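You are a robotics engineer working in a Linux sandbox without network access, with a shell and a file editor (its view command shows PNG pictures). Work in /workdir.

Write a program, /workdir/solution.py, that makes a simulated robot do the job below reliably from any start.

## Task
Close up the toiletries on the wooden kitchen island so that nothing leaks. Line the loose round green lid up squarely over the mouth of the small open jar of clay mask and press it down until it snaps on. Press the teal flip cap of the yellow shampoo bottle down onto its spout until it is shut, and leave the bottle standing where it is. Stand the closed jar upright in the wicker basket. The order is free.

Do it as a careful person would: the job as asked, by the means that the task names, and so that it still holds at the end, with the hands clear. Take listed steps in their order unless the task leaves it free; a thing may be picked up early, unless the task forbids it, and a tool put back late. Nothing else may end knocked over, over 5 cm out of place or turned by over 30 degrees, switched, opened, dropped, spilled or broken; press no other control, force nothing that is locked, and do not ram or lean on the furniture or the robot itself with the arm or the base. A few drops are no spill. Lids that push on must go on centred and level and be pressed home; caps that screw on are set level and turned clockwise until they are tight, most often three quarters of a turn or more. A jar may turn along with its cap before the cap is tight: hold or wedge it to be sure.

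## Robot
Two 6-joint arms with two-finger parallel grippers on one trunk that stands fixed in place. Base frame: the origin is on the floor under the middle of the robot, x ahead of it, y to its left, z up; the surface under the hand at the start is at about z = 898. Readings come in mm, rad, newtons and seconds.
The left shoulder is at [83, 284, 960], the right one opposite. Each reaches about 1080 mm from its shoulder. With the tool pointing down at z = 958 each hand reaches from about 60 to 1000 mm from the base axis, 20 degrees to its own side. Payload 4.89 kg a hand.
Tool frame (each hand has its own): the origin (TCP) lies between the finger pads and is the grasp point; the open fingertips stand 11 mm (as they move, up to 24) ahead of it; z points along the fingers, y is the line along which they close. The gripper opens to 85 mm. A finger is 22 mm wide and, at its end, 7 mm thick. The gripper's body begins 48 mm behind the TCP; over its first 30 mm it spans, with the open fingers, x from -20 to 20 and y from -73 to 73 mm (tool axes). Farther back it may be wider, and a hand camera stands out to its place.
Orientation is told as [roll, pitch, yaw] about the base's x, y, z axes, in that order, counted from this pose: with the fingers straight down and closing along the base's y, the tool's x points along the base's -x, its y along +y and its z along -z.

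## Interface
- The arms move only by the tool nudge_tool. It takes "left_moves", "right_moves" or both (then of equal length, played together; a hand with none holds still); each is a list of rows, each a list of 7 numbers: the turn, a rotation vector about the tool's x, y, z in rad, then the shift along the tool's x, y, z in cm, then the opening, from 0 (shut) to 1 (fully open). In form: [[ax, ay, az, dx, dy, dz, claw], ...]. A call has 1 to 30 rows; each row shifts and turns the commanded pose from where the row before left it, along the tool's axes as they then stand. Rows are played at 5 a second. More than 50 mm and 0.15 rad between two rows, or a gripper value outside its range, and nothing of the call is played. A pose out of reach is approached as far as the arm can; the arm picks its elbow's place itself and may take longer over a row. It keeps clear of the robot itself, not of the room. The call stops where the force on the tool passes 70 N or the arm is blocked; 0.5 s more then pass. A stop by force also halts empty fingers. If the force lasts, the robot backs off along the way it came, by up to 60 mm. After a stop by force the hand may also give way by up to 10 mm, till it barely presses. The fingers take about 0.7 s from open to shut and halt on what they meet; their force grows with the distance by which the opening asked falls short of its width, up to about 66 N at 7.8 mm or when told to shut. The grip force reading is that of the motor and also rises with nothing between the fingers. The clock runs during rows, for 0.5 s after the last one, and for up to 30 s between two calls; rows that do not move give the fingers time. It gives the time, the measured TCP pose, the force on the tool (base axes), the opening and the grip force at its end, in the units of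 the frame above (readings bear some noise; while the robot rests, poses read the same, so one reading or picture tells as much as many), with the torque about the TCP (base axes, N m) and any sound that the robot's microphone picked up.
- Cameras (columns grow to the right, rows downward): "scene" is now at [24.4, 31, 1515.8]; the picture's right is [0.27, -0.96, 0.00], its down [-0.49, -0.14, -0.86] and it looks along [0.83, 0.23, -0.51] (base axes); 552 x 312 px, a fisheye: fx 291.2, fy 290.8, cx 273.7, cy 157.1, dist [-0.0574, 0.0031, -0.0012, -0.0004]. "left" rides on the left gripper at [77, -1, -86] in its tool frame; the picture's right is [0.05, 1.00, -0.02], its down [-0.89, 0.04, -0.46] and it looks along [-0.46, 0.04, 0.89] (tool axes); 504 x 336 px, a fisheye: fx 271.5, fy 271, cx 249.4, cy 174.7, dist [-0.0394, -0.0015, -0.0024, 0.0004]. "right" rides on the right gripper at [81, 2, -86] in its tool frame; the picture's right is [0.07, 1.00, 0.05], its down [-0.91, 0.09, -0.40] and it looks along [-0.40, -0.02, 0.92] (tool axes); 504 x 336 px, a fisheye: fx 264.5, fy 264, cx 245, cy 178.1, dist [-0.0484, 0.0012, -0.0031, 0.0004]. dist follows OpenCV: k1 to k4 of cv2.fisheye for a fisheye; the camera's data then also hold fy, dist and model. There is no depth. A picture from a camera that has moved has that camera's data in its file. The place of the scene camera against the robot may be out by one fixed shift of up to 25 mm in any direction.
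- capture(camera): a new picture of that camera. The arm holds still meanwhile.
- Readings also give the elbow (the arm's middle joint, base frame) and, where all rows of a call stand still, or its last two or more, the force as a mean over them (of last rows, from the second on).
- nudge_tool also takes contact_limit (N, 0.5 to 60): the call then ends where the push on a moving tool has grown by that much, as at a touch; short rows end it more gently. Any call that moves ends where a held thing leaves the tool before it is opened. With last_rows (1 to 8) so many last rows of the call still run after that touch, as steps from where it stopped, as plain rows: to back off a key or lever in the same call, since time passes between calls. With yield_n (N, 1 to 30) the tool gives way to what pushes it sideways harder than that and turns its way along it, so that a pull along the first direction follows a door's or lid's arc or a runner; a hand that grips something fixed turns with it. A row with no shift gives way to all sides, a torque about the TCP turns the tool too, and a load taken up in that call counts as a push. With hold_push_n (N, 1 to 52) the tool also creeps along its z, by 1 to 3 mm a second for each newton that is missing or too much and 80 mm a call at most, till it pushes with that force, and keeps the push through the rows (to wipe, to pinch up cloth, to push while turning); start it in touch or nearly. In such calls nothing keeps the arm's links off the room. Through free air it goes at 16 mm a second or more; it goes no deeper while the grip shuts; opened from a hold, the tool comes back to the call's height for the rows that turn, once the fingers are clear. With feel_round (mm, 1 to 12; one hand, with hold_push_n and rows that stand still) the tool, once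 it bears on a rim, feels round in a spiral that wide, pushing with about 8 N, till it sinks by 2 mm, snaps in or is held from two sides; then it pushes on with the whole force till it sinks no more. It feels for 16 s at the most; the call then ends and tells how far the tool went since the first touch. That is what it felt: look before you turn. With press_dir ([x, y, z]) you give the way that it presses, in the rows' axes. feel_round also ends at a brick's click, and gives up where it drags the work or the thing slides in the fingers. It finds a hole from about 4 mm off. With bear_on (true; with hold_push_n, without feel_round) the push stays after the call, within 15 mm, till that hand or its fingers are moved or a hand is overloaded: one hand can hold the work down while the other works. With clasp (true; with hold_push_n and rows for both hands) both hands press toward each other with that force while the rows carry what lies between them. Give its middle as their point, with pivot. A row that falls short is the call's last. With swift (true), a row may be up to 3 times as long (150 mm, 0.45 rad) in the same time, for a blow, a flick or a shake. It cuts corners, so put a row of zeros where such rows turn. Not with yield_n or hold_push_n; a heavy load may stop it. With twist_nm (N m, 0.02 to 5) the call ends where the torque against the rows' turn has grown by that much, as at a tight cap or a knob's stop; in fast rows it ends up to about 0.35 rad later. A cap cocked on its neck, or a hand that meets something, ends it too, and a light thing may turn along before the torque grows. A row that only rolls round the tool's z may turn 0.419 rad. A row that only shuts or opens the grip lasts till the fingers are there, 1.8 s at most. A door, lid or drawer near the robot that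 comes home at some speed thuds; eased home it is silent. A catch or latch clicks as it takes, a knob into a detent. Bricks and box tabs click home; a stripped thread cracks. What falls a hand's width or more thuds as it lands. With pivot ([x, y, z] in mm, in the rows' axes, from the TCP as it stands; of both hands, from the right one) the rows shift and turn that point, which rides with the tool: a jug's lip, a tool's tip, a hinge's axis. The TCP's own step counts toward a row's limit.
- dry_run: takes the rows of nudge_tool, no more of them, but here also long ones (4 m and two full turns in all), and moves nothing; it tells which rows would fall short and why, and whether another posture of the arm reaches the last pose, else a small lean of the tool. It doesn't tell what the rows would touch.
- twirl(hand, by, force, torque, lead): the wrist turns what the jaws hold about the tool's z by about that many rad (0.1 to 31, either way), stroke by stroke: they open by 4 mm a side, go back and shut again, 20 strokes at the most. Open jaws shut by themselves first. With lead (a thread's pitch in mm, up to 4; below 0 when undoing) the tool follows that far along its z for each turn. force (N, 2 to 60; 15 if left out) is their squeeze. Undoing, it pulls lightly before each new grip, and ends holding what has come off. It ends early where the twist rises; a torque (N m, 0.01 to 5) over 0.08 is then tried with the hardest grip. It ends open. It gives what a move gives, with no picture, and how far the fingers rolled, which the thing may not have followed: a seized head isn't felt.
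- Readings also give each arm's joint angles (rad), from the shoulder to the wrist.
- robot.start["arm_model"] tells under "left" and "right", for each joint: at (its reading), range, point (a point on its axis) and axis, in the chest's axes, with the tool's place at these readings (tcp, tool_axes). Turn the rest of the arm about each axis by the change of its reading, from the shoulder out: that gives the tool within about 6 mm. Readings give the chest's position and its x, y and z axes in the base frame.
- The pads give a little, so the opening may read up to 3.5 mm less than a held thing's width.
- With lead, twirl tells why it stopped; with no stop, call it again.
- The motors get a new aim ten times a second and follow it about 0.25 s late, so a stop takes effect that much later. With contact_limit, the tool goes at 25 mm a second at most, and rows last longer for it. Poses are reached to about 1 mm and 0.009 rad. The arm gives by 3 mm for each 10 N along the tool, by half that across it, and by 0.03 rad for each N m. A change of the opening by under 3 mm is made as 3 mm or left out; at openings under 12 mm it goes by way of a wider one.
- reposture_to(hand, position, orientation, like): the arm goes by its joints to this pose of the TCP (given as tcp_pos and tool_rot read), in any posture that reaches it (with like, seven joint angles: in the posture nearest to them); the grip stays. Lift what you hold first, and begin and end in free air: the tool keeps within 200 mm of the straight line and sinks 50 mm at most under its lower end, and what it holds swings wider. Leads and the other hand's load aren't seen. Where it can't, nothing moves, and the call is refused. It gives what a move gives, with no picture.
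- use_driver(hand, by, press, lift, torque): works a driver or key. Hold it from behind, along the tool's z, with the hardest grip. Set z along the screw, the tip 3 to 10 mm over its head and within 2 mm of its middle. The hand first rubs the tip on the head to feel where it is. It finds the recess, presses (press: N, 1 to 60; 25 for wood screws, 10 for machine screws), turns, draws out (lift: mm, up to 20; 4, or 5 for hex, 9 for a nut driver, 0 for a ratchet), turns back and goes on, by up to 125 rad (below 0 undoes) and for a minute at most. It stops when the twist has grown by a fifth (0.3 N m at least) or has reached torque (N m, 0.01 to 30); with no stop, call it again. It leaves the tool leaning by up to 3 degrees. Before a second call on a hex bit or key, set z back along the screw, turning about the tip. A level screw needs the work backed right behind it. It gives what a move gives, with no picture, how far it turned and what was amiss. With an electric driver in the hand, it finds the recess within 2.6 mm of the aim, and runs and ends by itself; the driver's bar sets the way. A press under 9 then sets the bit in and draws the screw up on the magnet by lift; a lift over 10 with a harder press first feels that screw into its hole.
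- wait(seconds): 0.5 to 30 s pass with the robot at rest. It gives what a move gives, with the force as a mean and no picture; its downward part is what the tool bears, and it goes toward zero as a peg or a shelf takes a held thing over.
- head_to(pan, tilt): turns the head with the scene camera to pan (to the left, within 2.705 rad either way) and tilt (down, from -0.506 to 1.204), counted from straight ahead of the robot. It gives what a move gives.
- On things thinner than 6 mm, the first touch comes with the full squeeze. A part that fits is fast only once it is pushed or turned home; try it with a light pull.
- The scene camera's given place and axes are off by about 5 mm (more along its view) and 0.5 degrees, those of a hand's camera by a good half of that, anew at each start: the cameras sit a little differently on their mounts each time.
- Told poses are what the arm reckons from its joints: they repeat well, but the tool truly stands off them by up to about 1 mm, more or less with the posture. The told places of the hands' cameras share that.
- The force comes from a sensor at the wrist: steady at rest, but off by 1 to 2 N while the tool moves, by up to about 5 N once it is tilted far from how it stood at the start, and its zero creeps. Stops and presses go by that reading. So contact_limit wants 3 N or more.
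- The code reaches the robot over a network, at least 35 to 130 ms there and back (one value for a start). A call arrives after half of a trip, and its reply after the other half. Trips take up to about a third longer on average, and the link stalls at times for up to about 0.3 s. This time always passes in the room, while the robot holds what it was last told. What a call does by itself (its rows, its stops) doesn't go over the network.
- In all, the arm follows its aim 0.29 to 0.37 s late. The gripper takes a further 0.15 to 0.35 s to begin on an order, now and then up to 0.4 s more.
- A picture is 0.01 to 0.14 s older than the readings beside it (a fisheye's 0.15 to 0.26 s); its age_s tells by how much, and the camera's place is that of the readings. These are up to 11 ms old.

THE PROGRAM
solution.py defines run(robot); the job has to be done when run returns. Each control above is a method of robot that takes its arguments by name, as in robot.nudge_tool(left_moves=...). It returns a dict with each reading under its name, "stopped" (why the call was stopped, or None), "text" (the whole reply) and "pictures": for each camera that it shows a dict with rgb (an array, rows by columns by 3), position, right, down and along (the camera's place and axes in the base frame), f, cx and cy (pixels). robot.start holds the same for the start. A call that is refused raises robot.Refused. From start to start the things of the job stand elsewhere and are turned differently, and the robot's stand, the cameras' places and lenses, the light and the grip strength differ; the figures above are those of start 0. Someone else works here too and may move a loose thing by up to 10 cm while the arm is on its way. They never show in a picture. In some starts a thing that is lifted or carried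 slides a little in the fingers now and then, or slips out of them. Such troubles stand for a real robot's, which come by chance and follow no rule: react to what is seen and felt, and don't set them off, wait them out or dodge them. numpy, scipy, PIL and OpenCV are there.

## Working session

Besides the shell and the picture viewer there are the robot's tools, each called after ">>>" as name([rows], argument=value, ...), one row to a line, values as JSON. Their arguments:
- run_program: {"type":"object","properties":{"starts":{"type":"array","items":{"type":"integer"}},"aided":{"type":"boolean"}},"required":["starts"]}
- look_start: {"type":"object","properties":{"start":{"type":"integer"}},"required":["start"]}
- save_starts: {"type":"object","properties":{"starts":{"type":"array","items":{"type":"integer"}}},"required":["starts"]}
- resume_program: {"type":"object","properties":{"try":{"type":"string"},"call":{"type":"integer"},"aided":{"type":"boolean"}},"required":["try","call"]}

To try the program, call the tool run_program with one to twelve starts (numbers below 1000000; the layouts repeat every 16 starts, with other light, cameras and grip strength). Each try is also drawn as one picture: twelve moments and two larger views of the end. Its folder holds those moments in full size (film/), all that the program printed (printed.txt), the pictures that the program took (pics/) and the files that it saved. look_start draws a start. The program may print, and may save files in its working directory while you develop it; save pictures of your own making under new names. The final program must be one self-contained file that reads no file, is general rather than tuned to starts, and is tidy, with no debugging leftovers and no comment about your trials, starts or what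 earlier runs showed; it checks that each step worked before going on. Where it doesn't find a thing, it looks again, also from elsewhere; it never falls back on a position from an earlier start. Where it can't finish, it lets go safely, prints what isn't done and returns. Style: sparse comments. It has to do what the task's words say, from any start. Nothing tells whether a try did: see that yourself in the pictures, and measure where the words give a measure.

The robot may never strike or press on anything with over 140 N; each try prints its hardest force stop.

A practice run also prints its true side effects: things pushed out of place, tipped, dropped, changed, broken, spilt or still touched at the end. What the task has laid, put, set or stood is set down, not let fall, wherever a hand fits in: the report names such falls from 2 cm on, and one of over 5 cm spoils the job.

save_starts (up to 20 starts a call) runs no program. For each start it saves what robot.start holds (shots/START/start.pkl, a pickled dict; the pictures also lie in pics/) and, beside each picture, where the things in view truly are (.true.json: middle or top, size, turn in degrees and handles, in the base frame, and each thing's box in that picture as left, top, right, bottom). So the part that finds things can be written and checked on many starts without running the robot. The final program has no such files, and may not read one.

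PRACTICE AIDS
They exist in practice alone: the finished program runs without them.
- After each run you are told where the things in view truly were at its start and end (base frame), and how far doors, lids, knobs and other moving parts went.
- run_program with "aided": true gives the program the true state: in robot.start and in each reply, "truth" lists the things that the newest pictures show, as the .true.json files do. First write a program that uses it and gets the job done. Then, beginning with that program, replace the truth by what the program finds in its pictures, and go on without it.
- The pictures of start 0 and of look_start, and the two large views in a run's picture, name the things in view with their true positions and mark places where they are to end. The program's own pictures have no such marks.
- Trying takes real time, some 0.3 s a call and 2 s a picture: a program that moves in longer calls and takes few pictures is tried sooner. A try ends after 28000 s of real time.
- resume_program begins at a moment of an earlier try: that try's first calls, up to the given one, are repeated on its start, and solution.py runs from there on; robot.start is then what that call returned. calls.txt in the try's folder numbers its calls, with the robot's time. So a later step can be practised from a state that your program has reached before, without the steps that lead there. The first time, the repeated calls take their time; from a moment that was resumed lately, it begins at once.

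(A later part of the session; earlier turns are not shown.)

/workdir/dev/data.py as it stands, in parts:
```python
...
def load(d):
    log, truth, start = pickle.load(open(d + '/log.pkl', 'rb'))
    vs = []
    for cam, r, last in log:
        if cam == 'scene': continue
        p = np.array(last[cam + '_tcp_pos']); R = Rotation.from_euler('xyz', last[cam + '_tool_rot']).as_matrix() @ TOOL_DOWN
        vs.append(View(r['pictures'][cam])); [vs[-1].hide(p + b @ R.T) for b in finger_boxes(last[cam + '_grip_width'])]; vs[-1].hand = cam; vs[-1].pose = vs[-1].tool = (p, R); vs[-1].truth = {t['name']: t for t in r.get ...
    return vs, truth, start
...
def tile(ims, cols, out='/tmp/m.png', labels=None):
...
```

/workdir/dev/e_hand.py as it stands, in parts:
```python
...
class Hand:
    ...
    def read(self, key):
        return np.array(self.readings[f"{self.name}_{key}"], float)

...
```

```bash
cd /workdir && cat dev/c_map.py dev/d_find.py dev/data.py dev/ed.py
```

```text
# ---------------------------------------------------------------- the map of the island

def level_grid(low, high, step, z=0.0):
    x, y = np.meshgrid(np.arange(low[0], high[0], step), np.arange(low[1], high[1], step), indexing="ij")
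    return np.dstack([x, y, np.full(x.shape, z)]).astype(np.float32)


def largest_blob(mask):
    labels, count = ndimage.label(mask)
    if not count:
        return mask
    return labels == 1 + np.argmax(np.bincount(labels.ravel())[1:])


def island_middle(view, level):
    """Rough middle of the light wooden top in a picture of the scene camera."""
    grid = level_grid((250, -800), (1300, 800), 10, level)
    colour, shown = view.sample(view.smooth, grid)
    wood = shown & (colour[..., 0] > 1.25 * colour[..., 2])
    if wood.sum() < 500:
        return None
    green = colour[..., 1].astype(np.uint8)
    light = cv2.threshold(green[wood], 0, 255, cv2.THRESH_OTSU)[0]
    top = largest_blob(ndimage.binary_opening(wood & (green > light), iterations=2))
    if top.sum() < 500:
        return None
    return np.percentile(grid[top], (5, 95), axis=0).mean(0)


class Stereo:
    """Heights matched between two views that were taken side by side."""

    STEP = 2.0

    def __init__(self, first, second, level):
        self.views, self.eye, self.level = [first, second], first.origin, level
        line = at_height(second.origin - first.origin, 0)
        self.axes = np.array([unit(line), np.cross(unit(line), UP)])
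        self.half = np.array([340, 230])
        rows, columns = np.indices(2 * self.half[::-1])
        plane = at_height(self.eye, level) + (np.dstack([columns, rows]) - self.half) * self.STEP @ self.axes
        (a, shown_a), (b, shown_b) = (view.sample(view.smooth, plane) for view in (first, second))
        both = shown_a & shown_b
        b *= np.median(a[both] / np.maximum(b[both], 1), axis=0)
        a, b = (np.clip(image, 0, 255).astype(np.uint8) for image in (a, b))
        matcher = cv2.StereoSGBM_create(minDisparity=-26, numDisparities=96, blockSize=5, P1=300, P2=2400,
                                        disp12MaxDiff=1, preFilterCap=63, uniquenessRatio=8,
                                        speckleWindowSize=120, speckleRange=1, mode=cv2.STEREO_SGBM_MODE_HH)
        shift = matcher.compute(a, b) / 16.0
        partner = np.clip(np.round(columns - shift).astype(int), 0, columns.shape[1] - 1)
        good = (shift > -26) & shown_a & shown_b[rows, partner]
        share = shift * self.STEP / (shift * self.STEP + np.linalg.norm(line))
        highest = ndimage.maximum_filter(np.where(good, level + share * (self.eye[2] - level), -np.inf), 5)
        self.z = np.where(good, highest, np.nan)
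        self.points = (plane + share[..., None] * (self.eye - plane))[good]
        self.colours = a[good].astype(np.float32)

    def seen_behind(self, points):
        """The height of the surface that is seen along the ray through each point."""
        away = points - self.eye
        cell = (away @ self.axes.T) * ((self.level - self.eye[2]) / self.STEP / np.minimum(away[..., 2:], -1))
        cell = np.clip(np.round(cell + self.half), 0, 2 * self.half - 1).astype(int)
        inside = ((cell > 0) & (cell < 2 * self.half - 1)).all(-1)
        return np.where(inside, self.z[cell[..., 1], cell[..., 0]], np.nan)


def commonest_height(pairs):
    z = np.concatenate([pair.points[::7, 2] for pair in pairs])
    counts, edges = np.histogram(z, np.arange(750, 1050, 10))
    return float(np.median(z[abs(z - edges[counts.argmax()] - 5) < 12]))


class Terrain:
    """How high things stand over the island's top, and how far places are from them."""

    CELL = 8.0
    LOW, HIGH = np.array([296.0, -800.0]), np.array([1400.0, 800.0])

    def __init__(self, pairs, level):
        self.level = level
        self.grid = level_grid(self.LOW, self.HIGH, self.CELL, level)
        heights = np.fmax.reduce([self._heights(pair, pairs) for pair in pairs])
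        top = largest_blob(ndimage.binary_opening(abs(heights) < 20, iterations=2))
        island = np.zeros(top.shape, np.uint8)
        if top.any():
            corners = cv2.boxPoints(cv2.minAreaRect(cv2.findNonZero(top.astype(np.uint8))))
            cv2.fillConvexPoly(island, corners.astype(np.int32), 1)
        self.heights = np.where(ndimage.binary_dilation(island, iterations=12), self._despeckle(heights), np.nan)
        self.inland = ndimage.distance_transform_edt(np.pad(island, 1), self.CELL)[1:-1, 1:-1] * top
        self.distances = None

    def _heights(self, pair, pairs):
        points = pair.points[pair.points[:, 2] > self.level - 25]
        points = points[((points[:, :2] > self.LOW) & (points[:, :2] < self.HIGH - self.CELL)).all(1)]
        raised = points[:, 2] > self.level + 12
        votes = np.zeros(len(points))
        for other in pairs:
            gap = points[raised, 2] - other.seen_behind(points[raised])
            votes[raised] += 1.0 * (abs(gap) < 14) - (gap > 14)
        points = points[~raised | (votes > 0)]
        cells = np.ravel_multi_index(self.cell(points), self.grid.shape[:2])
        order = np.lexsort((-points[:, 2], cells))
        cells, first, count = np.unique(cells[order], return_index=True, return_counts=True)
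        heights = np.full(self.grid.shape[:2], np.nan)
        heights.flat[cells[count > 3]] = points[order[first[count > 3] + 3], 2] - self.level
        return heights

    def _despeckle(self, heights):
        floors = np.arange(24, 400, self.CELL)[:, None, None]
        labels = ndimage.label(heights >= floors, np.pad(np.ones((1, 3, 3)), ((1, 1), (0, 0), (0, 0))))[0]
        wide = (labels > 0) & (np.bincount(labels.ravel())[labels] >= np.where(floors < 44, 24, 7))
        return np.minimum(heights, (wide * (floors + self.CELL)).max(0))

    def cell(self, points):
        index = np.round((points[..., :2] - self.LOW) / self.CELL).astype(int)
        return tuple(np.moveaxis(np.clip(index, 0, np.array(self.grid.shape[:2]) - 1), -1, 0))

    def height_at(self, place):
        return np.median(np.nan_to_num(self.heights[self.cell(circle(place[:3], 16, 12))]))

    def trimmed(self, place, radius, below, to=0.0):
        """A copy in which all round this place that is lower than `below` is cut down."""
        terrain = copy.copy(self)
        cut = (flat_distance(self.grid, place) < radius) & (self.heights < below)
        terrain.heights, terrain.distances = np.where(cut, np.minimum(self.heights, to), self.heights), None
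        return terrain

    def distance(self, points):
        if self.distances is None:
            empty = np.arange(0, 440, self.CELL) > np.where(self.heights > 22, self.heights, -1)[..., None]
            empty[0, 0, 0] = False
            self.distances = ndimage.distance_transform_edt(empty, self.CELL).astype(np.float32)
        index = (points - at_height(self.LOW, self.level)) / self.CELL
        above = np.maximum(index[..., 2] - self.distances.shape[2], 0) * self.CELL
        return ndimage.map_coordinates(self.distances, np.moveaxis(index, -1, 0), order=1, mode="nearest") + above


# ---------------------------------------------------------------- finding and measuring the things

def greenness(rgb):
    return (rgb[..., 1] - np.maximum(rgb[..., 0], rgb[..., 2])) / (rgb[..., 1] + 20)


def tealness(rgb):
    red, green, blue = np.moveaxis(rgb, -1, 0)
    return (np.minimum(green, blue) - red - np.maximum(blue - green, 0)) / (green + 25)


def sector_means(image, step, inner, outer):
    """For every cell, the image's means over the eight sectors of a ring round it."""
    x, y = np.indices([2 * math.ceil(outer / step) + 1] * 2) * step - math.ceil(outer / step) * step
    ring = (np.hypot(x, y) >= inner) & (np.hypot(x, y) <= outer)
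    kernels = [ring & (np.cos(np.arctan2(y, x) - k * math.pi / 4) > 0.9) for k in range(8)]
    return np.array([cv2.filter2D(image, -1, (kernel / kernel.sum()).astype(np.float32)) for kernel in kernels])


def lid_likeness(green, step):
    label, ring, outside = (sector_means(green, step, *band) for band in ((4, 17), (26, 33), (43, 50)))
    return (ring - np.maximum(label, outside)).min(0)


def jar_likeness(green, step):
    middle, clay, outside = (sector_means(green, step, *band) for band in ((3, 12), (12, 22), (41, 48)))
    tint = clay.mean(0)
    contrast = np.sort(np.minimum(clay, middle) - outside, axis=0)[1]
    return (contrast - abs(tint - middle.mean(0)) - np.ptp(clay, axis=0) / 2
            - 2 * np.maximum(tint - 0.2, 0) - 2 * np.maximum(-tint, 0))


def likely_places(views, likeness, middle, reach):
    """Places at the height of `middle` that look like the thing in all the views: (likeness, place), best first."""
    step = 3.0
    grid = level_grid(middle - reach - 50, middle + reach + 50, step, middle[2])
    scores = []
    for view in views:
        green, shown = view.sample(greenness(view.smooth), grid)
        green[~shown] = np.median(green[shown]) if shown.any() else 0
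        scores.append(likeness(green, step) * (flat_distance(grid, middle) < reach))
    score = np.min(scores, axis=0)
    peaks = (score == ndimage.maximum_filter(score, 21)) & (score > 0.02)
    return [(score[peaks][i], grid[peaks][i].astype(float)) for i in np.argsort(-score[peaks])[:4]]


def outline(view, solids, common):
    """Points that bound convex solids in a view, or their `common` part: weights on the corners, outward normals."""
    pixels = [view.project(solid) for solid in solids]
    hulls = [cv2.convexHull(corners.astype(np.float32), returnPoints=False)[:, 0] for corners in pixels]
    every, first, weights, normals = np.eye(sum(map(len, solids))), 0, [], []
    for corners, hull in zip(pixels, hulls):
        following = np.roll(hull, -1)
        sides = corners[following] - corners[hull]
        ends = np.cumsum([0, *np.linalg.norm(sides, axis=1)])
        share, side = np.modf(np.interp((np.arange(48) + 0.5) / 48 * ends[-1], ends, np.arange(len(ends))))
        share, side = share[:, None], side.astype(int)
        keep = np.ones(48, bool)
        for other, other_hull in zip(pixels, hulls):
            if other is not corners:
                inside = np.array([cv2.pointPolygonTest(other[other_hull].astype(np.float32), tuple(point), True)
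                                   for point in corners[hull[side]] + share * sides[side]])
                keep &= inside >= 0 if common else inside < -3
        weights.append(((1 - share) * every[first + hull[side]] + share * every[first + following[side]])[keep])
        normals.append(unit(sides[side[keep]] @ [[0, -1], [1, 0]]))
        first += len(corners)
    return np.concatenate(weights), np.concatenate(normals)


def nearest_edges(view, feature, pixels, normals, reach):
    """How far along each normal the feature falls most steeply, how steeply, and whether that place shows."""
    offsets = np.arange(-reach - 1.5, reach + 1.6, 0.25)
    lines = pixels[:, None] + offsets[:, None] * normals[:, None]
    values = ndimage.gaussian_filter1d(feature(read_pixels(view.smooth, lines)), 2, axis=1)
    clear = read_pixels(view.clear, lines) > 0.99
    falls = (values[:, :-12] - values[:, 12:]) * clear[:, :-12] * clear[:, 12:]
    best = np.argmax(falls * (1 - 0.3 * (offsets[6:-6] / reach) ** 4), axis=1)
    steepness = falls[np.arange(len(best)), best] * (best > 0) * (best < falls.shape[1] - 1)
    return offsets[6:-6][best], steepness, clear[:, len(offsets) // 2]


def fit(shape, guess, spread, views, reaches):
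    """Adjust a shape's parameters to the edges within `reaches` mm: parameters, and the share of edges that agree."""
    guess, spread, steps = np.array(guess, float), np.array(spread, float), np.zeros(len(guess))
    for reach in reaches:
        edges, shown = [], 0
        for part, (solids, feature, common) in enumerate(shape(guess + steps * spread)):
            for view in views:
                weights, normals = outline(view, solids, common)
                if not len(weights):
                    continue
                pixels = view.project(weights @ np.concatenate(solids))
                scale = view.focal[0] / np.linalg.norm(solids[0][0] - view.origin)
                offsets, steepness, clear = nearest_edges(view, feature, pixels, normals, max(2, round(reach * scale)))
                found = steepness > 5
                shown += (clear | found).sum()
                edges.append((part, view, weights[found], normals[found], ((pixels * normals).sum(1) + offsets)[found]))

        def misses(trial):
            parts = [np.concatenate(solids) for solids, _, _ in shape(guess + trial * spread)]
            return np.concatenate([(view.project(weights @ parts[part]) * normals).sum(1) - seen
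                                   for part, view, weights, normals, seen in edges] + [[]])

        def residuals(trial):
            miss = misses(trial)
            return np.concatenate([miss / (1 + (2 * miss / reach) ** 2) ** 0.35, trial])

        steps = optimize.least_squares(residuals, steps, max_nfev=12).x
    return guess + steps * spread, (abs(misses(steps)) < 1.2).sum() / max(shown, 20 * len(views))


def pad_shape(shift):
    """The dark pads of the open fingers, in the tool frame."""
    return [([np.array(list(itertools.product((-10.5, 10.5), (side * 42.6, side * 44.5), (10, -26.65)))) + shift],
             lambda rgb: -rgb[..., 0], False) for side in (-1, 1)]


def lid_shape(p):
    """Parameters: the middle of the top, its slopes along x and y, and a scale."""
    axes = p[5] * turn([p[4], -p[3], 0])
    top, skirt, label = (p[:3] + circle(-UP * depth, radius, 96) @ axes.T
                         for depth, radius in ((0, LID_RADIUS), (LID_HEIGHT, LID_RADIUS - 0.7), (0, LABEL_RADIUS)))
    return [([np.concatenate([top, skirt])], lambda rgb: rgb @ (-1.5, 1, 0), False),
            ([label], lambda rgb: rgb @ (1.5, -1, 0), False)]


def jar_shape(p):
    """Parameters: the middle of the mouth, the depth of the clay, and a scale."""
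    rim, foot, mouth, clay = (p[:3] + p[4] * circle(-UP * depth, JAR_RADIUS - less, 96)
                              for depth, less in ((0, 0), (JAR_HEIGHT - 3.4, 1.5), (0, 1.5), (p[3], 2.3)))
    return [([np.concatenate([rim, foot])], lambda rgb: rgb @ (-0.5, 0, 1), False),
            ([mouth, clay], lambda rgb: rgb @ (-1, 1.6, -1), True)]


def swing(cap, points, angle):
    """Where points of the shut flap, given from the deck's middle, lie when it is open by that angle."""
    hinge = heading(cap[3]) * HINGE_BACK + UP * HINGE_HEIGHT
    return cap[:3] + cap[5] * (hinge + (points - hinge) @ turn(heading(cap[3] + math.pi / 2) * angle).T)


def cap_shape(p):
    """Parameters: the middle of the deck, the way to the hinge, how far the flap is open, and a scale."""
    collar = np.concatenate([circle(UP * z, CAP_RADIUS, 48) for z in (0, -15)])
    flap = np.concatenate([circle(UP * z, CAP_RADIUS, 48) for z in (HINGE_HEIGHT, FLAP_TOP)])
    return [([p[:3] + p[5] * collar, swing(p, flap, p[4])], lambda rgb: 120 * tealness(rgb), False)]


def measure_lid(views, top, scale=1.0, freedom=0.001, tilt=0.001):
    """The lid's parameters, if it shows about there; `freedom` is that of the scale."""
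    lid, agreed = fit(lid_shape, [*top, 0, 0, scale], [15, 15, 15, tilt, tilt, freedom], views, (9.0, 6.0, 3.0, 1.5))
    return lid if agreed > 0.7 and abs(lid[2] - top[2]) < 25 else None


def measure_jar(views, mouth, scale=1.0, freedom=0.001):
    jar, agreed = fit(jar_shape, [*mouth, CLAY_DEPTH, scale], [15, 15, 4, 1, freedom], views, (7.0, 4.0, 2.0, 1.5))
    return jar if agreed > 0.6 and abs(jar[2] - mouth[2]) < 25 else None


def measure_cap(views, guess, freedom=0.001):
    cap, agreed = fit(cap_shape, guess, [10, 10, 3, 0.2, 0.4, freedom], views, (7.0, 4.0, 2.0))
    return cap if agreed > 0.6 else None


def find_lid(views, about, reach):
    for likeness, place in likely_places(views, lid_likeness, about, reach):
        lid = measure_lid(views, place)
        if lid is not None:
            return likeness, lid
    return 0, None


def find_jar(views, about, reach):
    for likeness, place in likely_places(views, jar_likeness, about - UP * CLAY_DEPTH / 2, reach):
        jar = measure_jar(views, at_height(place, about[2]))
        if jar is not None:
            return likeness, jar
    return 0, None


def find_cap(views, about, reach, scale=1.0):
    """Try the turns and openings of the cap against the teal patch near that place, then measure the best."""
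    patches = []
    for view in views:
        near = np.zeros(view.clear.shape, np.uint8)
        ring = np.concatenate([circle(about + UP * z, reach + 60, 24) for z in (-25, 55)])
        cv2.fillConvexPoly(near, cv2.convexHull(view.project(ring).astype(np.int32)), 1)
        patches.append(largest_blob(ndimage.binary_closing(tealness(view.smooth) * near > TEAL, iterations=3)))
    if min(patch.sum() for patch in patches) < 60:
        return 0, None

    def drawn(view, cap):
        mask = np.zeros(view.clear.shape, np.uint8)
        for solid in cap_shape(cap)[0][0]:
            cv2.fillConvexPoly(mask, cv2.convexHull(view.project(solid).round().astype(np.int32)), 1)
        return mask > 0

    def middle(mask):
        moments = cv2.moments(mask.astype(np.uint8))
        return views[0].on_level(np.array([moments["m10"], moments["m01"]]) / max(moments["m00"], 1), about[2])

    seen, trials = middle(patches[0]), []
    for way, angle in itertools.product(np.arange(24) * math.pi / 12, (0, 0.7, 1.3, 1.7, 2.0, 2.3, 2.6)):
        cap = np.array([*seen, way, angle, scale])
        cap[:3] += seen - middle(drawn(views[0], cap))
        masks = [drawn(view, cap) for view in views]
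        trials.append((np.mean([(a & b).sum() / (a | b).sum() for a, b in zip(masks, patches)]), cap))
    overlap, cap = max(trials, key=lambda trial: trial[0])
    cap = measure_cap(views, cap) if overlap > 0.5 else None
    return (0, None) if cap is None else (overlap, cap)


def teal_places(pairs, level):
    """Teal things at about the cap's height, the likeliest first."""
    points = np.concatenate([pair.points[tealness(pair.colours) > TEAL] for pair in pairs])
    points, places = points[abs(points[:, 2] - level - DECK_HEIGHT - 10) < 45][::5], []
    while len(points) > 10 and len(places) < 3:
        near = flat_distance(points[::1 + len(points) // 300, None], points) < 45
        place = np.median(points[near[near.sum(1).argmax()]], axis=0)
        places.append(at_height(place, level + DECK_HEIGHT))
        points = points[flat_distance(points, place) > 80]
    return places


def find_basket(terrain):
    """For each cell of the map, how far it lies inside the basket's walls; None without such walls."""
    tall = (terrain.heights > 70).astype(np.float32)
    x, y = (np.indices((65, 65)) - 32) * terrain.CELL

    def inset(x, y, yaw, scale):
        cos, sin = math.cos(yaw), math.sin(yaw)
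        return np.minimum(scale * BASKET[0] / 2 - abs(x * cos + y * sin), scale * BASKET[1] / 2 - abs(y * cos - x * sin))

    trials = []
    for shape in itertools.product(np.arange(60) * math.pi / 60, (0.92, 0.96, 1.0, 1.04, 1.08)):
        depth = inset(x, y, *shape)
        walls, floor = abs(depth) < 6, depth > 30
        score = cv2.filter2D(tall, -1, walls / walls.sum() - floor / floor.sum(), borderType=cv2.BORDER_CONSTANT)
        trials.append((score.max(), score.argmax(), shape))
    score, cell, shape = max(trials)
    x, y, _ = np.moveaxis(terrain.grid - terrain.grid.reshape(-1, 3)[cell], -1, 0)
    return inset(x, y, *shape) if score > 0.5 else None


import pickle, glob, json, os, sys, time
for f in sorted(glob.glob('/workdir/dev/[a-z]_*.py')): exec(compile(open(f).read(), f, 'exec'))
def load(d):
    log, truth, start = pickle.load(open(d + '/log.pkl', 'rb'))
    vs = []
    for cam, r, last in log:
        if cam == 'scene': continue
        p = np.array(last[cam + '_tcp_pos']); R = Rotation.from_euler('xyz', last[cam + '_tool_rot']).as_matrix() @ TOOL_DOWN
        vs.append(View(r['pictures'][cam])); [vs[-1].hide(p + b @ R.T) for b in finger_boxes(last[cam + '_grip_width'])]; vs[-1].hand = cam; vs[-1].pose = vs[-1].tool = (p, R); vs[-1].truth = {t['name']: t for t in r.get('truth') or []}
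    return vs, truth, start
RUNS = sorted(glob.glob('/workdir/runs/00[56]_start*'), key=lambda d: int(d.split('start')[1]))
def tile(ims, cols, out='/tmp/m.png', labels=None):
    ims = [np.clip(i, 0, 255).astype(np.uint8) for i in ims]
    ims = [np.dstack([i] * 3) if i.ndim == 2 else i for i in ims]
    h = max(i.shape[0] for i in ims); w = max(i.shape[1] for i in ims)
    M = np.zeros((h * (-(-len(ims) // cols)), w * cols, 3), np.uint8)
    for j, i in enumerate(ims):
        i = np.ascontiguousarray(i)
        if labels: cv2.putText(i, str(labels[j]), (3, 14), 0, 0.5, (255, 0, 255), 1)
        M[h * (j // cols):h * (j // cols) + i.shape[0], w * (j % cols):w * (j % cols) + i.shape[1]] = i
    cv2.imwrite(out, M[..., ::-1])
RUNS2 = sorted([d for d in glob.glob('/workdir/runs/007_start*') if os.path.exists(d + '/log.pkl')], key=lambda d: int(d.split('start')[1]))
def heat(h, lo=-20, hi=300):
    im = cv2.applyColorMap(np.clip((np.nan_to_num(h) - lo) / (hi - lo) * 255, 0, 255).astype(np.uint8), cv2.COLORMAP_TURBO)[..., ::-1].copy()
    im[np.isnan(h)] = 0
    return im
def runs(*ids): return sorted([d for i in ids for d in glob.glob(f'/workdir/runs/{i:03d}_start*') if os.path.exists(d + '/log.pkl')], key=lambda d: int(d.split('start')[1]))
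def drawmap(ter, T=None, k=3):
    im = cv2.resize(heat(ter.heights), None, fx=k, fy=k, interpolation=cv2.INTER_NEAREST)
    def px(p): return (((np.asarray(p)[..., :2] - ter.LOW) / ter.CELL + .5) * k)[..., ::-1].astype(np.int32)
    for n, t in (T or {}).items():
        if 'size' in t and 'centre' in t:
            a = math.radians(t['yaw']); c = np.array(t['centre'])
            if t['size'][0] == t['size'][1]: P = circle(c, t['size'][0] / 2, 20)
            else: P = np.array([c + heading(a) * i * t['size'][0] / 2 + heading(a + math.pi / 2) * j * t['size'][1] / 2 for i, j in ((1, 1), (1, -1), (-1, -1), (-1, 1))])
            cv2.polylines(im, [px(P).copy()], True, (255, 255, 255), 1)
    return im[::-1, ::-1][:, 25 * k:-15 * k]
def overlay(v, shape, p, half=70, k=3):
    c = v.project(np.array(p[:3], float)).astype(int); x0 = int(np.clip(c[0] - half, 0, 504 - 2 * half)); y0 = int(np.clip(c[1] - half, 0, 336 - 2 * half))
    im = np.clip(cv2.resize(v.rgb[y0:y0 + 2 * half, x0:x0 + 2 * half], None, fx=k, fy=k, interpolation=cv2.INTER_CUBIC), 0, 255).astype(np.uint8).copy()
    for solids, f, common in shape(np.array(p, float)):
        i, n = outline(v, solids, common)
        for q in v.project(i @ np.concatenate(solids)):
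            cv2.circle(im, tuple(np.round((q - (x0, y0) + .5) * k - .5).astype(int).tolist()), 1, (255, 0, 255), -1)
    return im
np.set_printoptions(precision=2, suppress=True, linewidth=200)

import copy
def toolview(V):
    v = copy.copy(V[0]); p, R = v.pose
    v.origin = np.mean([(w.origin - w.pose[0]) @ w.pose[1] for w in V], 0); v.axes = np.mean([w.pose[1].T @ w.axes for w in V], 0)
    v.rgb = np.mean([w.rgb for w in V], 0); v.smooth = np.mean([w.smooth for w in V], 0); v.clear = np.ones_like(v.clear)
    return v
def calib0(vs):
    for h in HANDS:
        V=[v for v in vs[:16] if v.hand==h]; v=toolview(V)
        p,q=fit(pad_shape,[0,0,0],[5,5,5],[v],(8,5,3,1.5))
        for w in vs:
            if w.hand==h: w.origin=w.pose[0]+w.pose[1]@(v.origin-p[:3])
def sub(f, *pairs):
    s=open(f).read()
    for a,b in pairs:
        assert s.count(a)==1,(f,a,s.count(a))
        s=s.replace(a,b)
    open(f,'w').write(s)
def between(f,a,b,new):
    s=open(f).read(); i=s.index(a); j=s.index(b,i) if b else len(s)
    open(f,'w').write(s[:i]+new+s[j:])
```

```bash
cd /workdir && for s in 18 19 21 23 25 17; do echo "=== $s"; awk '/>> view_cap/{f=1} f{print} /shut_cap/{if(f) exit}' runs/012_start$s/trace.txt | sed -E "s/\{'stopped in row[^}]*\}//" | cut -c1-210 | tail -17; done
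```

```text
=== 18
75 pic 21 jar[720.0, 40.0, 932.0] t0 bot[942.0, 219.0, 1005.0] t0 flap[943.0, 220.0, 1113.0] t17.5
  >> recheck_cap (array([ 942. ,  219.7, 1101.9]), array([44.8, 15.8]), np.float64(0.992)) cpu 0.0
  >> best_axes ('left', array([ 4.6, -3.3, -8.3]), array([-6.7,  4.8, -5.6])) cpu 0.1
76 t114 l 7  [ 934.8  218.5 1208.8] F [ 1.  -0.2  0.8] w 85.3 {"left joints allow a turn about the tool's z of": [2.443, -3.491]} 
78 pic 22 jar[720.0, 40.0, 932.0] t0 bot[942.0, 219.0, 1005.0] t0 flap[943.0, 220.0, 1113.0] t17.5
  >> recheck_cap (array([ 942.3,  219.9, 1101.6]), array([41.2, 14.1]), np.float64(0.992)) cpu 0.0
79 t118 l 1  [ 934.9  218.7 1208.7] F [ 1.1 -0.4  0.5] w 0.0 {"left joints allow a turn about the tool's z of": [2.443, -3.491]} 
80 t120 l 9 {'contact_limit': 6} [ 934.6  218.6 1164. ] F [1.2 0.8 0.8] w 0.0 {"left joints allow a turn about the tool's z of": [2.443, -3.491]} 
81 t123 l 13 {'contact_limit': 6} [ 934.4  218.1 1140.4] F [ 1.9 -0.1  4.4] w 0.0 {"left joints allow a turn about the tool's z of": [2.443, -3.491]} 
82 t126 l 10 {'contact_limit': 10} [ 934.4  218.2 1140.5] F [1.1 0.3 3.3] w 0.0 {"left joints allow a turn about the tool's z of": [2.443, -3.491], 'stopped in row 9 (left hand)': "the force on the tool changed
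83 t129 l 14 {'contact_limit': 20} [ 933.4  218.3 1139.8] F [ 3.7 -2.1 22.5] w 0.0 {"left joints allow a turn about the tool's z of": [2.443, -3.491]} 
84 t131 l 5  [ 934.5  218.4 1194.1] F [1.5 1.4 0.4] w 0.0 {"left joints allow a turn about the tool's z of": [2.443, -3.491]} 
85 t132 l 1  [ 934.6  218.6 1208.9] F [0.8 1.2 0.2] w 0.0 {"left joints allow a turn about the tool's z of": [2.443, -3.491]} 
86 t134 l 1  [ 934.6  218.6 1209. ] F [0.8 1.1 0.4] w 85.3 {"left joints allow a turn about the tool's z of": [2.443, -3.491]} 
88 pic 23 jar[720.0, 40.0, 932.0] t0 bot[942.0, 219.0, 1005.0] t0 flap[942.0, 219.0, 1109.0] t5.2
  >> recheck_cap (array([ 942.1,  219.9, 1101.7]), array([38.6,  1.3]), np.float64(0.992)) cpu 0.0
  >> shut_cap None cpu 2.5
=== 19
74 pic 21 jar[815.0, 282.0, 919.0] t0 bot[941.0, 263.0, 992.0] t0 flap[943.0, 264.0, 1102.0] t21.1
  >> recheck_cap (array([ 940.7,  261.7, 1088.3]), array([41.7, 19.7]), np.float64(1.005)) cpu 0.0
  >> best_axes ('left', array([ 4.7, -3.1, -8.3]), array([-6.9,  4.5, -5.6])) cpu 0.1
75 t115 l 5  [ 932.7  261.8 1197.7] F [1.1 0.7 0.9] w 85.2 {"left joints allow a turn about the tool's z of": [2.443, -3.491]} 
77 pic 22 jar[815.0, 282.0, 919.0] t0 bot[941.0, 263.0, 992.0] t0 flap[943.0, 264.0, 1102.0] t21.1
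  >> recheck_cap (array([ 940.6,  261.7, 1088.5]), array([48.5, 17.1]), np.float64(1.005)) cpu 0.0
78 t118 l 1  [ 932.7  262.  1197.7] F [0.9 0.7 0.7] w 0.0 {"left joints allow a turn about the tool's z of": [2.443, -3.491]} 
79 t121 l 10 {'contact_limit': 6} [ 932.3  262.2 1152.8] F [1.  0.8 0.9] w 0.0 {"left joints allow a turn about the tool's z of": [2.443, -3.491]} 
80 t124 l 13 {'contact_limit': 6} [ 932.   262.3 1128.5] F [1.5 0.7 3. ] w 0.0 {"left joints allow a turn about the tool's z of": [2.443, -3.491]} 
81 t127 l 10 {'contact_limit': 10} [ 931.5  262.1 1128.5] F [1.7 0.3 2.8] w 0.0 {"left joints allow a turn about the tool's z of": [2.443, -3.491], 'stopped in row 9 (left hand)': "the force on the tool changed
82 t130 l 14 {'contact_limit': 20} [ 931.4  262.1 1127.6] F [ 3.2 -0.1 22.7] w 0.0 {"left joints allow a turn about the tool's z of": [2.443, -3.491]} 
83 t132 l 5  [ 932.   262.1 1183.6] F [1.5 0.5 0.5] w 0.0 {"left joints allow a turn about the tool's z of": [2.443, -3.491]} 
84 t133 l 1  [ 932.1  261.9 1197.5] F [1.4 0.8 0.9] w 0.0 {"left joints allow a turn about the tool's z of": [2.443, -3.491]} 
85 t135 l 1  [ 932.1  261.8 1197.6] F [1.1 1.  0.9] w 84.8 {"left joints allow a turn about the tool's z of": [2.443, -3.491]} 
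87 pic 23 jar[815.0, 282.0, 919.0] t0 bot[941.0, 263.0, 992.0] t0 flap[941.0, 263.0, 1097.0] t5.2
  >> recheck_cap (array([ 941.3,  261.7, 1087.9]), array([42.2,  1.8]), np.float64(1.005)) cpu 0.0
  >> shut_cap None cpu 2.5
=== 21
  >> recheck_cap (array([ 884. ,   31.2, 1089. ]), array([47.1, 14.3]), np.float64(1.003)) cpu 0.0
  >> best_axes ('left', array([ 3.8, -4.2, -8.3]), array([-5.5,  6.2, -5.6])) cpu 0.1
75 t112 l 1  [ 875.4   30.9 1197.1] F [ 0.8  1.8 -1.5] w 85.1 {"left joints allow a turn about the tool's z of": [2.443, -3.491]} 
77 pic 22 lid[558.0, -60.0, 902.0] t0 jar[710.0, 116.0, 921.0] t0 bot[882.0, 32.0, 994.0] t0 flap[884.0, 33.0, 1103.0] t16.9
  >> recheck_cap (array([ 883.2,   30.8, 1088.5]), array([39.8, 14.9]), np.float64(1.003)) cpu 0.0
78 t115 l 1  [ 875.3   30.7 1198.4] F [ 0.4  1.7 -1.8] w 0.0 {"left joints allow a turn about the tool's z of": [2.443, -3.491]} 
79 t118 l 10 {'contact_limit': 6} [ 875.4   31.1 1152.6] F [ 0.6  1.2 -0.7] w 0.0 {"left joints allow a turn about the tool's z of": [2.443, -3.491]} 
80 t121 l 13 {'contact_limit': 6} [ 874.9   31.5 1130.3] F [0.6 0.6 3.4] w 0.0 {"left joints allow a turn about the tool's z of": [2.443, -3.491]} 
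81 t123 l 10 {'contact_limit': 10} [ 874.7   31.5 1130.5] F [ 0.1  0.8 -0.5] w 0.0 {"left joints allow a turn about the tool's z of": [2.443, -3.491], 'stopped in row 9 (left hand)': "the force on the tool chan
82 t126 l 14 {'contact_limit': 20} [ 874.5   31.5 1130.3] F [0.3 1.2 2.4] w 0.0 {"left joints allow a turn about the tool's z of": [2.443, -3.491], 'stopped in row 14 (left hand)': "the force on the tool change
83 t131 l 20 {'contact_limit': 33} [ 874.1   31.3 1128.8] F [ 1.7  1.4 29.2] w 0.0 {"left joints allow a turn about the tool's z of": [2.443, -3.491]} 
84 t133 l 5  [ 875.7   30.2 1178.5] F [ 1.2  1.3 -1.7] w 0.0 {"left joints allow a turn about the tool's z of": [2.443, -3.491]} 
85 t134 l 2  [ 875.5   30.4 1197.8] F [ 1.2  1.3 -1.4] w 0.0 {"left joints allow a turn about the tool's z of": [2.443, -3.491]} 
86 t136 l 1  [ 875.5   30.4 1197.8] F [ 1.1  1.3 -1.2] w 85.1 {"left joints allow a turn about the tool's z of": [2.443, -3.491]} 
88 pic 23 lid[558.0, -60.0, 902.0] t0 jar[710.0, 116.0, 921.0] t0 bot[882.0, 32.0, 994.0] t0 flap[882.0, 32.0, 1099.0] t5.2
  >> recheck_cap (array([ 883.1,   30.9, 1088.5]), array([41.1,  2. ]), np.float64(1.003)) cpu 0.0
  >> shut_cap None cpu 2.5
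=== 23
75 pic 21 jar[838.0, 124.0, 934.0] t0 bot[893.0, 195.0, 1007.0] t0 flap[895.0, 197.0, 1116.0] t19.4
  >> recheck_cap (array([ 895.2,  195.2, 1101.5]), array([44.3, 16.5]), np.float64(1.014)) cpu 0.0
  >> best_axes ('left', array([ 3.7, -1.3, -9.2]), array([-8.7,  3.1, -3.9])) cpu 0.1
76 t114 l 5  [ 889.9  191.7 1212. ] F [-0.1  0.8 -0.9] w 85.0 {"left joints allow a turn about the tool's z of": [2.793, -3.142]} 
78 pic 22 jar[838.0, 124.0, 934.0] t0 bot[893.0, 195.0, 1007.0] t0 flap[895.0, 197.0, 1116.0] t19.4
  >> recheck_cap (array([ 894.8,  195.6, 1100.8]), array([44.9, 15.9]), np.float64(1.014)) cpu 0.0
79 t117 l 1  [ 889.9  191.6 1211.8] F [-0.2  0.8 -1.1] w 0.0 {"left joints allow a turn about the tool's z of": [2.793, -3.142]} 
80 t120 l 10 {'contact_limit': 6} [ 891.1  191.6 1166.6] F [-0.1  1.4 -0.8] w 0.0 {"left joints allow a turn about the tool's z of": [2.793, -3.142]} 
81 t123 l 13 {'contact_limit': 6} [ 890.9  191.6 1143. ] F [-0.4  1.2  2.6] w 0.0 {"left joints allow a turn about the tool's z of": [2.793, -3.142]} 
82 t125 l 10 {'contact_limit': 10} [ 890.4  191.3 1143.1] F [0.4 1.2 1. ] w 0.0 {"left joints allow a turn about the tool's z of": [2.793, -3.142], 'stopped in row 8 (left hand)': "the force on the tool changed
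83 t128 l 14 {'contact_limit': 20} [ 889.3  191.2 1141.9] F [ 2.   0.8 21.1] w 0.0 {"left joints allow a turn about the tool's z of": [2.793, -3.142]} 
84 t130 l 5  [ 891.9  190.9 1198. ] F [-0.1  0.8 -1.1] w 0.0 {"left joints allow a turn about the tool's z of": [2.793, -3.142]} 
85 t131 l 1  [ 892.1  191.3 1211.6] F [-0.4  1.4 -1.4] w 0.0 {"left joints allow a turn about the tool's z of": [2.793, -3.142]} 
86 t133 l 1  [ 892.2  191.3 1211.6] F [-0.6  1.6 -1.4] w 84.7 {"left joints allow a turn about the tool's z of": [2.793, -3.142]} 
88 pic 23 jar[838.0, 124.0, 934.0] t0 bot[893.0, 195.0, 1007.0] t0 flap[894.0, 195.0, 1111.0] t5.2
  >> recheck_cap (array([ 894.8,  195.9, 1101.4]), array([40.8,  1.3]), np.float64(1.014)) cpu 0.0
  >> shut_cap None cpu 2.2
=== 25
  >> recheck_cap (array([ 868.2,   48.8, 1100.5]), array([46.5, 13.3]), np.float64(1.003)) cpu 0.0
  >> best_axes ('left', array([ 3.9, -4. , -8.3]), array([-5.8,  5.9, -5.6])) cpu 0.1
76 t117 l 4  [ 861.6   48.8 1210. ] F [-0.5  0.7  1.6] w 85.1 {"left joints allow a turn about the tool's z of": [2.443, -3.491]} 
78 pic 22 lid[559.0, -67.0, 912.0] t0 jar[685.0, 128.0, 932.0] t0 bot[869.0, 49.0, 1005.0] t0 flap[870.0, 50.0, 1113.0] t17.1
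  >> recheck_cap (array([ 868.1,   48.6, 1100.3]), array([43.4, 14.9]), np.float64(1.003)) cpu 0.0
79 t120 l 1  [ 861.9   48.8 1209.6] F [-0.3  0.6  0.8] w 0.0 {"left joints allow a turn about the tool's z of": [2.443, -3.491]} 
80 t123 l 10 {'contact_limit': 6} [ 861.8   48.9 1163.9] F [-0.3  0.3  1.9] w 0.0 {"left joints allow a turn about the tool's z of": [2.443, -3.491]} 
81 t126 l 13 {'contact_limit': 6} [ 861.7   48.4 1140.9] F [0.4 0.8 5.6] w 0.0 {"left joints allow a turn about the tool's z of": [2.443, -3.491]} 
82 t128 l 10 {'contact_limit': 10} [ 861.4   48.6 1140.9] F [-0.3 -0.2  4.4] w 0.0 {"left joints allow a turn about the tool's z of": [2.443, -3.491], 'stopped in row 8 (left hand)': "the force on the tool chan
83 t132 l 14 {'contact_limit': 20} [ 861.5   48.7 1140.8] F [-1.   0.2  5.5] w 0.0 {"left joints allow a turn about the tool's z of": [2.443, -3.491], 'stopped in row 14 (left hand)': "the force on the tool cha
84 t136 l 20 {'contact_limit': 33} [ 860.5   48.5 1139.7] F [ 2.1 -1.9 32.3] w 0.0 {"left joints allow a turn about the tool's z of": [2.443, -3.491]} 
85 t138 l 5  [ 863.8   47.7 1189.4] F [-0.1  0.7  1.2] w 0.0 {"left joints allow a turn about the tool's z of": [2.443, -3.491]} 
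86 t139 l 2  [ 863.6   47.6 1209.8] F [-0.7  1.   1.1] w 0.0 {"left joints allow a turn about the tool's z of": [2.443, -3.491]} 
87 t141 l 1  [ 863.6   47.6 1209.7] F [-0.7  0.9  1.4] w 85.1 {"left joints allow a turn about the tool's z of": [2.443, -3.491]} 
89 pic 23 lid[559.0, -67.0, 912.0] t0 jar[685.0, 128.0, 932.0] t0 bot[869.0, 49.0, 1005.0] t0 flap[869.0, 49.0, 1109.0] t5.2
  >> recheck_cap (array([ 867.3,   49.3, 1102.6]), array([44.3,  0.3]), np.float64(1.003)) cpu 0.0
  >> shut_cap None cpu 2.5
=== 17
73 t128 l 30 {'contact_limit': 6} [ 850.4  -37.5 1149.5] F [ 1.7 -2.   3.2] w 85.1 {"left joints allow a turn about the tool's z of": [2.618, -3.316]} 
74 t131 l 12 {'contact_limit': 6} [ 850.8  -37.3 1201.4] F [ 1.6 -1.4  4.6] w 85.1 {"left joints allow a turn about the tool's z of": [2.618, -3.316]} 
76 pic 21 lid[567.0, -104.0, 911.0] t0 jar[581.0, -213.0, 931.0] t0 bot[883.0, -9.0, 1004.0] t0 flap[884.0, -8.0, 1113.0] t17.4
  >> recheck_cap (array([ 884.8,   -9.1, 1097.9]), array([43.9, 15.7]), np.float64(0.986)) cpu 0.0
  >> best_axes ('left', array([ 4.8, -3. , -8.3]), array([-7. ,  4.4, -5.6])) cpu 0.1
77 t135 l 5  [ 874.7   -8.9 1208.4] F [ 1.2 -1.1  2.8] w 85.1 {"left joints allow a turn about the tool's z of": [2.793, -3.142]} 
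79 pic 22 lid[567.0, -104.0, 911.0] t0 jar[581.0, -213.0, 931.0] t0 bot[883.0, -9.0, 1004.0] t0 flap[884.0, -8.0, 1113.0] t17.4
  >> recheck_cap (array([ 884.5,   -9.1, 1097.4]), array([44.5, 15.6]), np.float64(0.986)) cpu 0.0
80 t138 l 1  [ 875.2   -8.7 1207.8] F [ 1.1 -0.7  2.4] w 0.0 {"left joints allow a turn about the tool's z of": [2.793, -3.142]} 
81 t141 l 10 {'contact_limit': 6} [ 875.5   -9.2 1162.1] F [ 1.3 -1.6  2.7] w 0.0 {"left joints allow a turn about the tool's z of": [2.793, -3.142]} 
82 t144 l 13 {'contact_limit': 6} [ 875.1   -9.3 1138.5] F [ 2.2 -1.7  5.8] w 0.0 {"left joints allow a turn about the tool's z of": [2.793, -3.142]} 
83 t148 l 10 {'contact_limit': 10} [ 874.9   -9.6 1136.7] F [ 0.5 -1.3  4.2] w 0.0 {"left joints allow a turn about the tool's z of": [2.793, -3.142], 'heard': 'click', 'stopped in row 10 (left hand)': "the for
84 t149 l 5  [ 875.7   -9.6 1206.1] F [ 1.3 -1.5  2.3] w 0.0 {"left joints allow a turn about the tool's z of": [2.793, -3.142]} 
85 t151 l 1  [ 875.8   -9.3 1206.4] F [ 1.4 -1.4  2.1] w 85.1 {"left joints allow a turn about the tool's z of": [2.793, -3.142]} 
87 pic 23 lid[567.0, -104.0, 911.0] t0 jar[581.0, -213.0, 931.0] t0 bot[883.0, -9.0, 1004.0] t0 flap[883.0, -9.0, 1107.0] t-0.0
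  >> recheck_cap (array([ 884.7,   -9.2, 1096.5]), array([42.6, -0.3]), np.float64(0.986)) cpu 0.0
  >> shut_cap None cpu 2.2
```

```bash
cd /workdir && cat > dev/tr.sh <<'EOF'
#!/bin/sh
# usage: tr.sh run_dir
sed -E "s/\"(left|right) joints allow a turn about the tool's z of\": \[[^]]*\],? ?//; s/'stopped in row[^}]*\}/}/; s/\{\}//; s/np\.float64//g; s/array//g; s/contact_limit/lim/; s/ cpu 0\.[0-9]//" /workdir/runs/$1/trace.txt
EOF
chmod +x dev/tr.sh; python3 - <<'EOF'
exec(open('/workdir/dev/data.py').read())
vs,T,st=load('/workdir/runs/012_start20')
for k,v in T.items():
    if 'shampoo' in k or k in('lid','clay mask jar'): print(v)
EOF
dev/tr.sh 012_start20 | awk '/take_stock/{f=1} f{print} /back_off/{if(f) exit}' | cut -c1-200
```

```text
{'name': 'clay mask jar', 'centre': [849.0, -272.0, 923.0], 'size': [64.0, 64.0, 49.0], 'yaw': -104.0, 'tilt': 0, 'foot_top_z': [899.0, 948.0]}
{'name': 'junior shampoo bottle flip lid', 'centre': [720.0, -43.0, 955.0], 'handles': [[707.0, -52.0, 971.0]], 'moves': 'turns', 'axis': [-0.6, 0.8, -0.04], 'pivot': [726.0, -39.0, 935.0], 'now': 149.1, 'shut_open': [0.0, 150.0]}
{'name': 'lid', 'centre': [849.0, -272.0, 947.0], 'size': [72.0, 72.0, 10.0], 'yaw': -129.0, 'tilt': 0, 'foot_top_z': [942.0, 952.0]}
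{'name': 'junior shampoo bottle', 'centre': [805.0, 20.0, 914.0], 'size': [76.0, 44.0, 195.0], 'yaw': -53.0, 'tilt': 90, 'foot_top_z': [891.0, 938.0]}
  >> take_stock (897.0, {'jar': ([ 654. , -117.5,  945.3]), 'lid': ([528.6, -83.2, 898.2])}, [([ 840.1,   50.8, 1091.5])]) cpu 3.6
  >> survey None cpu 8.4
56 t80 r 17  [ 330. -521. 1340.] F [ 0.1 -0.2  0.8] w 85.2  
57 t87 l 24  [ 787.5   60.  1208. ] F [ 0.8 -0.8 -0.8] w 85.2  
59 pic 16 lid[530.0, -87.0, 897.0] t0 jar[653.0, -119.0, 917.0] t0 bot[827.0, 39.0, 990.0] t0 flap[856.0, 63.0, 1101.0] t131.2
60 t95 l 21  [ 806.4   84.1 1173.8] F [ 0.8 -0.6 -0.7] w 85.2  
62 pic 17 lid[530.0, -87.0, 897.0] t0 jar[653.0, -119.0, 917.0] t0 bot[827.0, 39.0, 990.0] t0 flap[856.0, 63.0, 1101.0] t131.2
  >> view_cap (([ 827.5,   39.4, 1086.3]), ([ 40.3, 129.6]), (0.993)) cpu 1.4
  >> best_axes ('left', ([ 3.7, -4.3, -8.3]), ([ 5.3, -6.3,  5.6]))
63 t102 l 25  [ 841.    51.3 1204.1] F [ 0.4 -0.9 -2.4] w 85.2  
65 pic 18 jar[653.0, -119.0, 917.0] t0 bot[827.0, 39.0, 990.0] t0 flap[856.0, 63.0, 1101.0] t131.2
  >> recheck_cap (([ 828.1,   39.3, 1085.7]), ([ 40.7, 130.1]), (0.993))
66 t107 l 10 {'lim': 6} [ 840.8   51.5 1159.5] F [ 0.6 -0.8 -1.4] w 85.2  
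68 pic 19 lid[530.0, -87.0, 897.0] t0 jar[653.0, -119.0, 917.0] t0 bot[827.0, 39.0, 990.0] t0 flap[856.0, 63.0, 1101.0] t131.2
  >> recheck_cap (([ 827.9,   39.3, 1087.2]), ([ 40.7, 129.2]), (0.993))
69 t111 l 11 {'lim': 6} [ 840.9   51.3 1113.9] F [ 0.2 -0.8 -1.4] w 85.2  
71 pic 20 lid[530.0, -87.0, 897.0] t0 jar[653.0, -119.0, 917.0] t0 bot[827.0, 39.0, 990.0] t0 flap[856.0, 63.0, 1101.0] t131.2
  >> recheck_cap (([ 828. ,   39. , 1087.8]), ([ 40.5, 125.9]), (0.993))
72 t119 l 30 {'lim': 6} [ 793.2   10.9 1137. ] F [ 0.6 -1.2 -2.3] w 85.2  
73 t122 l 12 {'lim': 6} [ 792.8   11.  1189.4] F [ 0.8 -0.5 -1.5] w 85.2  
75 pic 21 lid[530.0, -87.0, 897.0] t0 jar[653.0, -119.0, 917.0] t0 bot[805.0, 20.0, 914.0] t90 flap[720.0, -43.0, 955.0] t149.1
  !! recheck_cap the shampoo bottle is no longer where it was
  !! shut_cap the shampoo bottle is no longer where it was
76 t125 l 4  [ 793.6   10.9 1239.1] F [ 0.7 -0.7 -1.7] w 85.2  
  >> back_off None
```

```bash
cd /workdir && dev/tr.sh 012_start21 | awk '/>> take None/{f=1} f{print} /back_off/{if(f) exit}' | tail -14 | cut -c1-200; echo; dev/tr.sh 012_start29 | awk '/take_stock/{f=1} f{print} /back_off/{if(f) exit}' | cut -c1-200
```

```text
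114 t190 l 12  [ 584.2  -31.6 1029.8] F [ 0.6  0.3 -0.1] w 70.7  
116 pic 29 lid[584.0, -31.0, 1023.0] t0 jar[710.0, 116.0, 921.0] t0 bot[882.0, 32.0, 994.0] t0 flap[882.0, 32.0, 1099.0] t5.2
  >> look (([ 0.7, -0.1,  2.9]), ([  0.3,   0.1, -57.3]), ([ 583.6,  -31.4, 1026.6]))
117 t196 l 20 {'lim': 6} [584.2 -32.1 932.6] F [-0.4 -1.   0.6] w 70.7  
119 pic 30 lid[584.0, -32.0, 926.0] t0 jar[710.0, 116.0, 921.0] t0 bot[882.0, 32.0, 994.0] t0 flap[882.0, 32.0, 1099.0] t5.2
  >> look (([ 0.7, -0.1,  3.1]), ([  0.5,   0.1, -57.3]), ([583.4, -31.8, 929.8]))
120 t200 l 18 {'lim': 4} [584.3 -32.2 913.2] F [-0.1 -0.1  1.5] w 70.7  stopped in row 14 (left hand): touch
121 t201 l 1  [584.3 -32.2 913.2] F [ 0.  -0.1  0.3] w 84.8  
122 t204 l 8  [ 584.4  -32.1 1022.3] F [-0.3 -0.3 -0.4] w 84.8  
124 pic 31 lid[583.0, -30.0, 902.0] t0 jar[710.0, 116.0, 921.0] t0 bot[882.0, 32.0, 994.0] t0 flap[882.0, 32.0, 1099.0] t5.2
  >> look None
  >> sight (2.2, {'jar': ([709.1, 116.2, 946.9]), 'lid': ([581.9, -30.7, 905. ])}, {'lid': 0.999, 'jar': 1.0})
  >> set_down None
  >> back_off None

  >> take_stock (900.0, {'jar': ([722.2, -12. , 950.7]), 'lid': ([ 599.5, -119. ,  906.6])}, [([ 967.2,  -57.9, 1094.5])]) cpu 3.8
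  >> survey None cpu 8.6
57 t76 r 6  [ 907.9 -103.4 1197.4] F [ 0.9  0.5 -2.7] w 85.0  
59 pic 16 lid[600.0, -121.0, 905.0] t0 jar[723.0, -13.0, 925.0] t0 bot[952.0, -70.0, 998.0] t0 flap[982.0, -46.0, 1107.0] t139.2
60 t81 r 10  [ 901.4  -36.9 1140.4] F [ 0.9  4.1 -3.1] w 85.0  
62 pic 17 lid[600.0, -121.0, 905.0] t0 jar[723.0, -13.0, 925.0] t0 bot[952.0, -70.0, 998.0] t0 flap[982.0, -46.0, 1107.0] t139.2
  >> view_cap (([ 951.4,  -69.4, 1093.8]), ([ 37.6, 137.3]), (0.995)) cpu 1.0
  >> best_axes ('left', ([ 5.7, -7.4, -3.6]), ([-2.2,  2.9, -9.3]))
63 t89 r 30  [ 329.8 -519.6 1338.3] F [ 0.1  0.4 -0.2] w 85.0  
64 t96 l 29  [ 967.7  -55.2 1206.3] F [-1.5  5.6 -4.5] w 85.0  
66 pic 18 jar[723.0, -13.0, 925.0] t0 bot[952.0, -70.0, 998.0] t0 flap[982.0, -46.0, 1107.0] t139.2
  >> recheck_cap (([ 951.1,  -69.9, 1095.4]), ([ 36. , 140.3]), (0.995))
67 t100 l 10 {'lim': 6} [ 966.9  -54.5 1161.6] F [-1.5  5.  -4.7] w 85.0  
69 pic 19 jar[723.0, -13.0, 925.0] t0 bot[952.0, -70.0, 998.0] t0 flap[982.0, -46.0, 1107.0] t139.2
  >> recheck_cap (([ 950.7,  -68.7, 1095.3]), ([ 38.1, 139.1]), (0.995))
70 t104 l 10 {'lim': 6} [ 968.1  -56.3 1116.7] F [-1.9  5.5 -5. ] w 85.0  
72 pic 20 lid[600.0, -121.0, 905.0] t0 jar[723.0, -13.0, 925.0] t0 bot[952.0, -70.0, 998.0] t0 flap[982.0, -46.0, 1107.0] t139.2
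  !! recheck_cap the shampoo bottle is no longer where it was
  !! shut_cap the shampoo bottle is no longer where it was
73 t106 l 4  [ 968.1  -56.3 1166.6] F [-1.6  5.3 -4.9] w 85.0  
  >> back_off None
```

```bash
cd /workdir && ls runs/012_start20 runs/012_start20/film; python3 - <<'EOF'
exec(open('/workdir/dev/data.py').read())
vs,T,st=load('/workdir/runs/012_start20')
v2,T2,st=load('/workdir/runs/012_start29')
tile([vs[i].rgb for i in (18,19,20)]+[v2[i].rgb for i in (18,19,20)],3)
print(vs[20].truth['junior shampoo bottle flip lid'])
print(vs[20].truth['junior shampoo bottle'])
EOF
dev/tr.sh 012_start21 | awk '/>> take None/{f=1} f{print} /close_jar/{if(f) exit}' | tail -9 | cut -c1-200
```

```text
runs/012_start20:
calls.txt
film
film.png
log.pkl
pics
printed.txt
solution.py
trace.txt

runs/012_start20/film:
00_0s.png
01_22s.png
02_47s.png
03_70s.png
04_103s.png
05_138s.png
06_183s.png
07_239s.png
08_306s.png
09_378s.png
10_466s.png
11_573s.png
{'name': 'junior shampoo bottle flip lid', 'centre': [856.0, 63.0, 1101.0], 'handles': [[865.0, 71.0, 1121.0]], 'moves': 'turns', 'axis': [-0.65, 0.76, 0.0], 'pivot': [843.0, 52.0, 1088.0], 'now': 131.2, 'shut_open': [0.0, 150.0]}
{'name': 'junior shampoo bottle', 'centre': [827.0, 39.0, 990.0], 'size': [76.0, 44.0, 195.0], 'yaw': -49.0, 'tilt': 0, 'foot_top_z': [893.0, 1087.0]}
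  >> look (([ 0.6, -0.2,  9.7]), ([  0.5,   0.1, -57.3]), ([754.2, 104.8, 975.8]))
  >> sight (0.7, {'jar': ([709.2, 116.3, 946.5])}, {'lid': 0.999, 'jar': 1.0})
  >> sight (0.2, {'jar': ([709.1, 116.2, 946.9])}, {'lid': 0.999, 'jar': 1.0})
107 t174 l 15 {'lim': 5} [709.5 115.1 970. ] F [ 0.  -0.4  0.4] w 71.0  
108 t175 l 1  [709.5 116.1 970. ] F [-0.1 -0.5  0.2] w 71.0  
109 t178 l 12 {'lim': 4} [709.8 115.9 959.8] F [-0.3  0.1  0.9] w 71.0  stopped in row 11 (left hand): touch
110 t180 l 10 {'lim': 10} [710.  115.7 959.8] F [ 0.  -0.3  1.3] w 71.0  stopped in row 8 (left hand): touch
111 t183 l 14 {'lim': 20} [709.8 115.6 953.1] F [ 0.1 -1.9 14.2] w 70.7  
  !! close_jar the lid did not snap on
```

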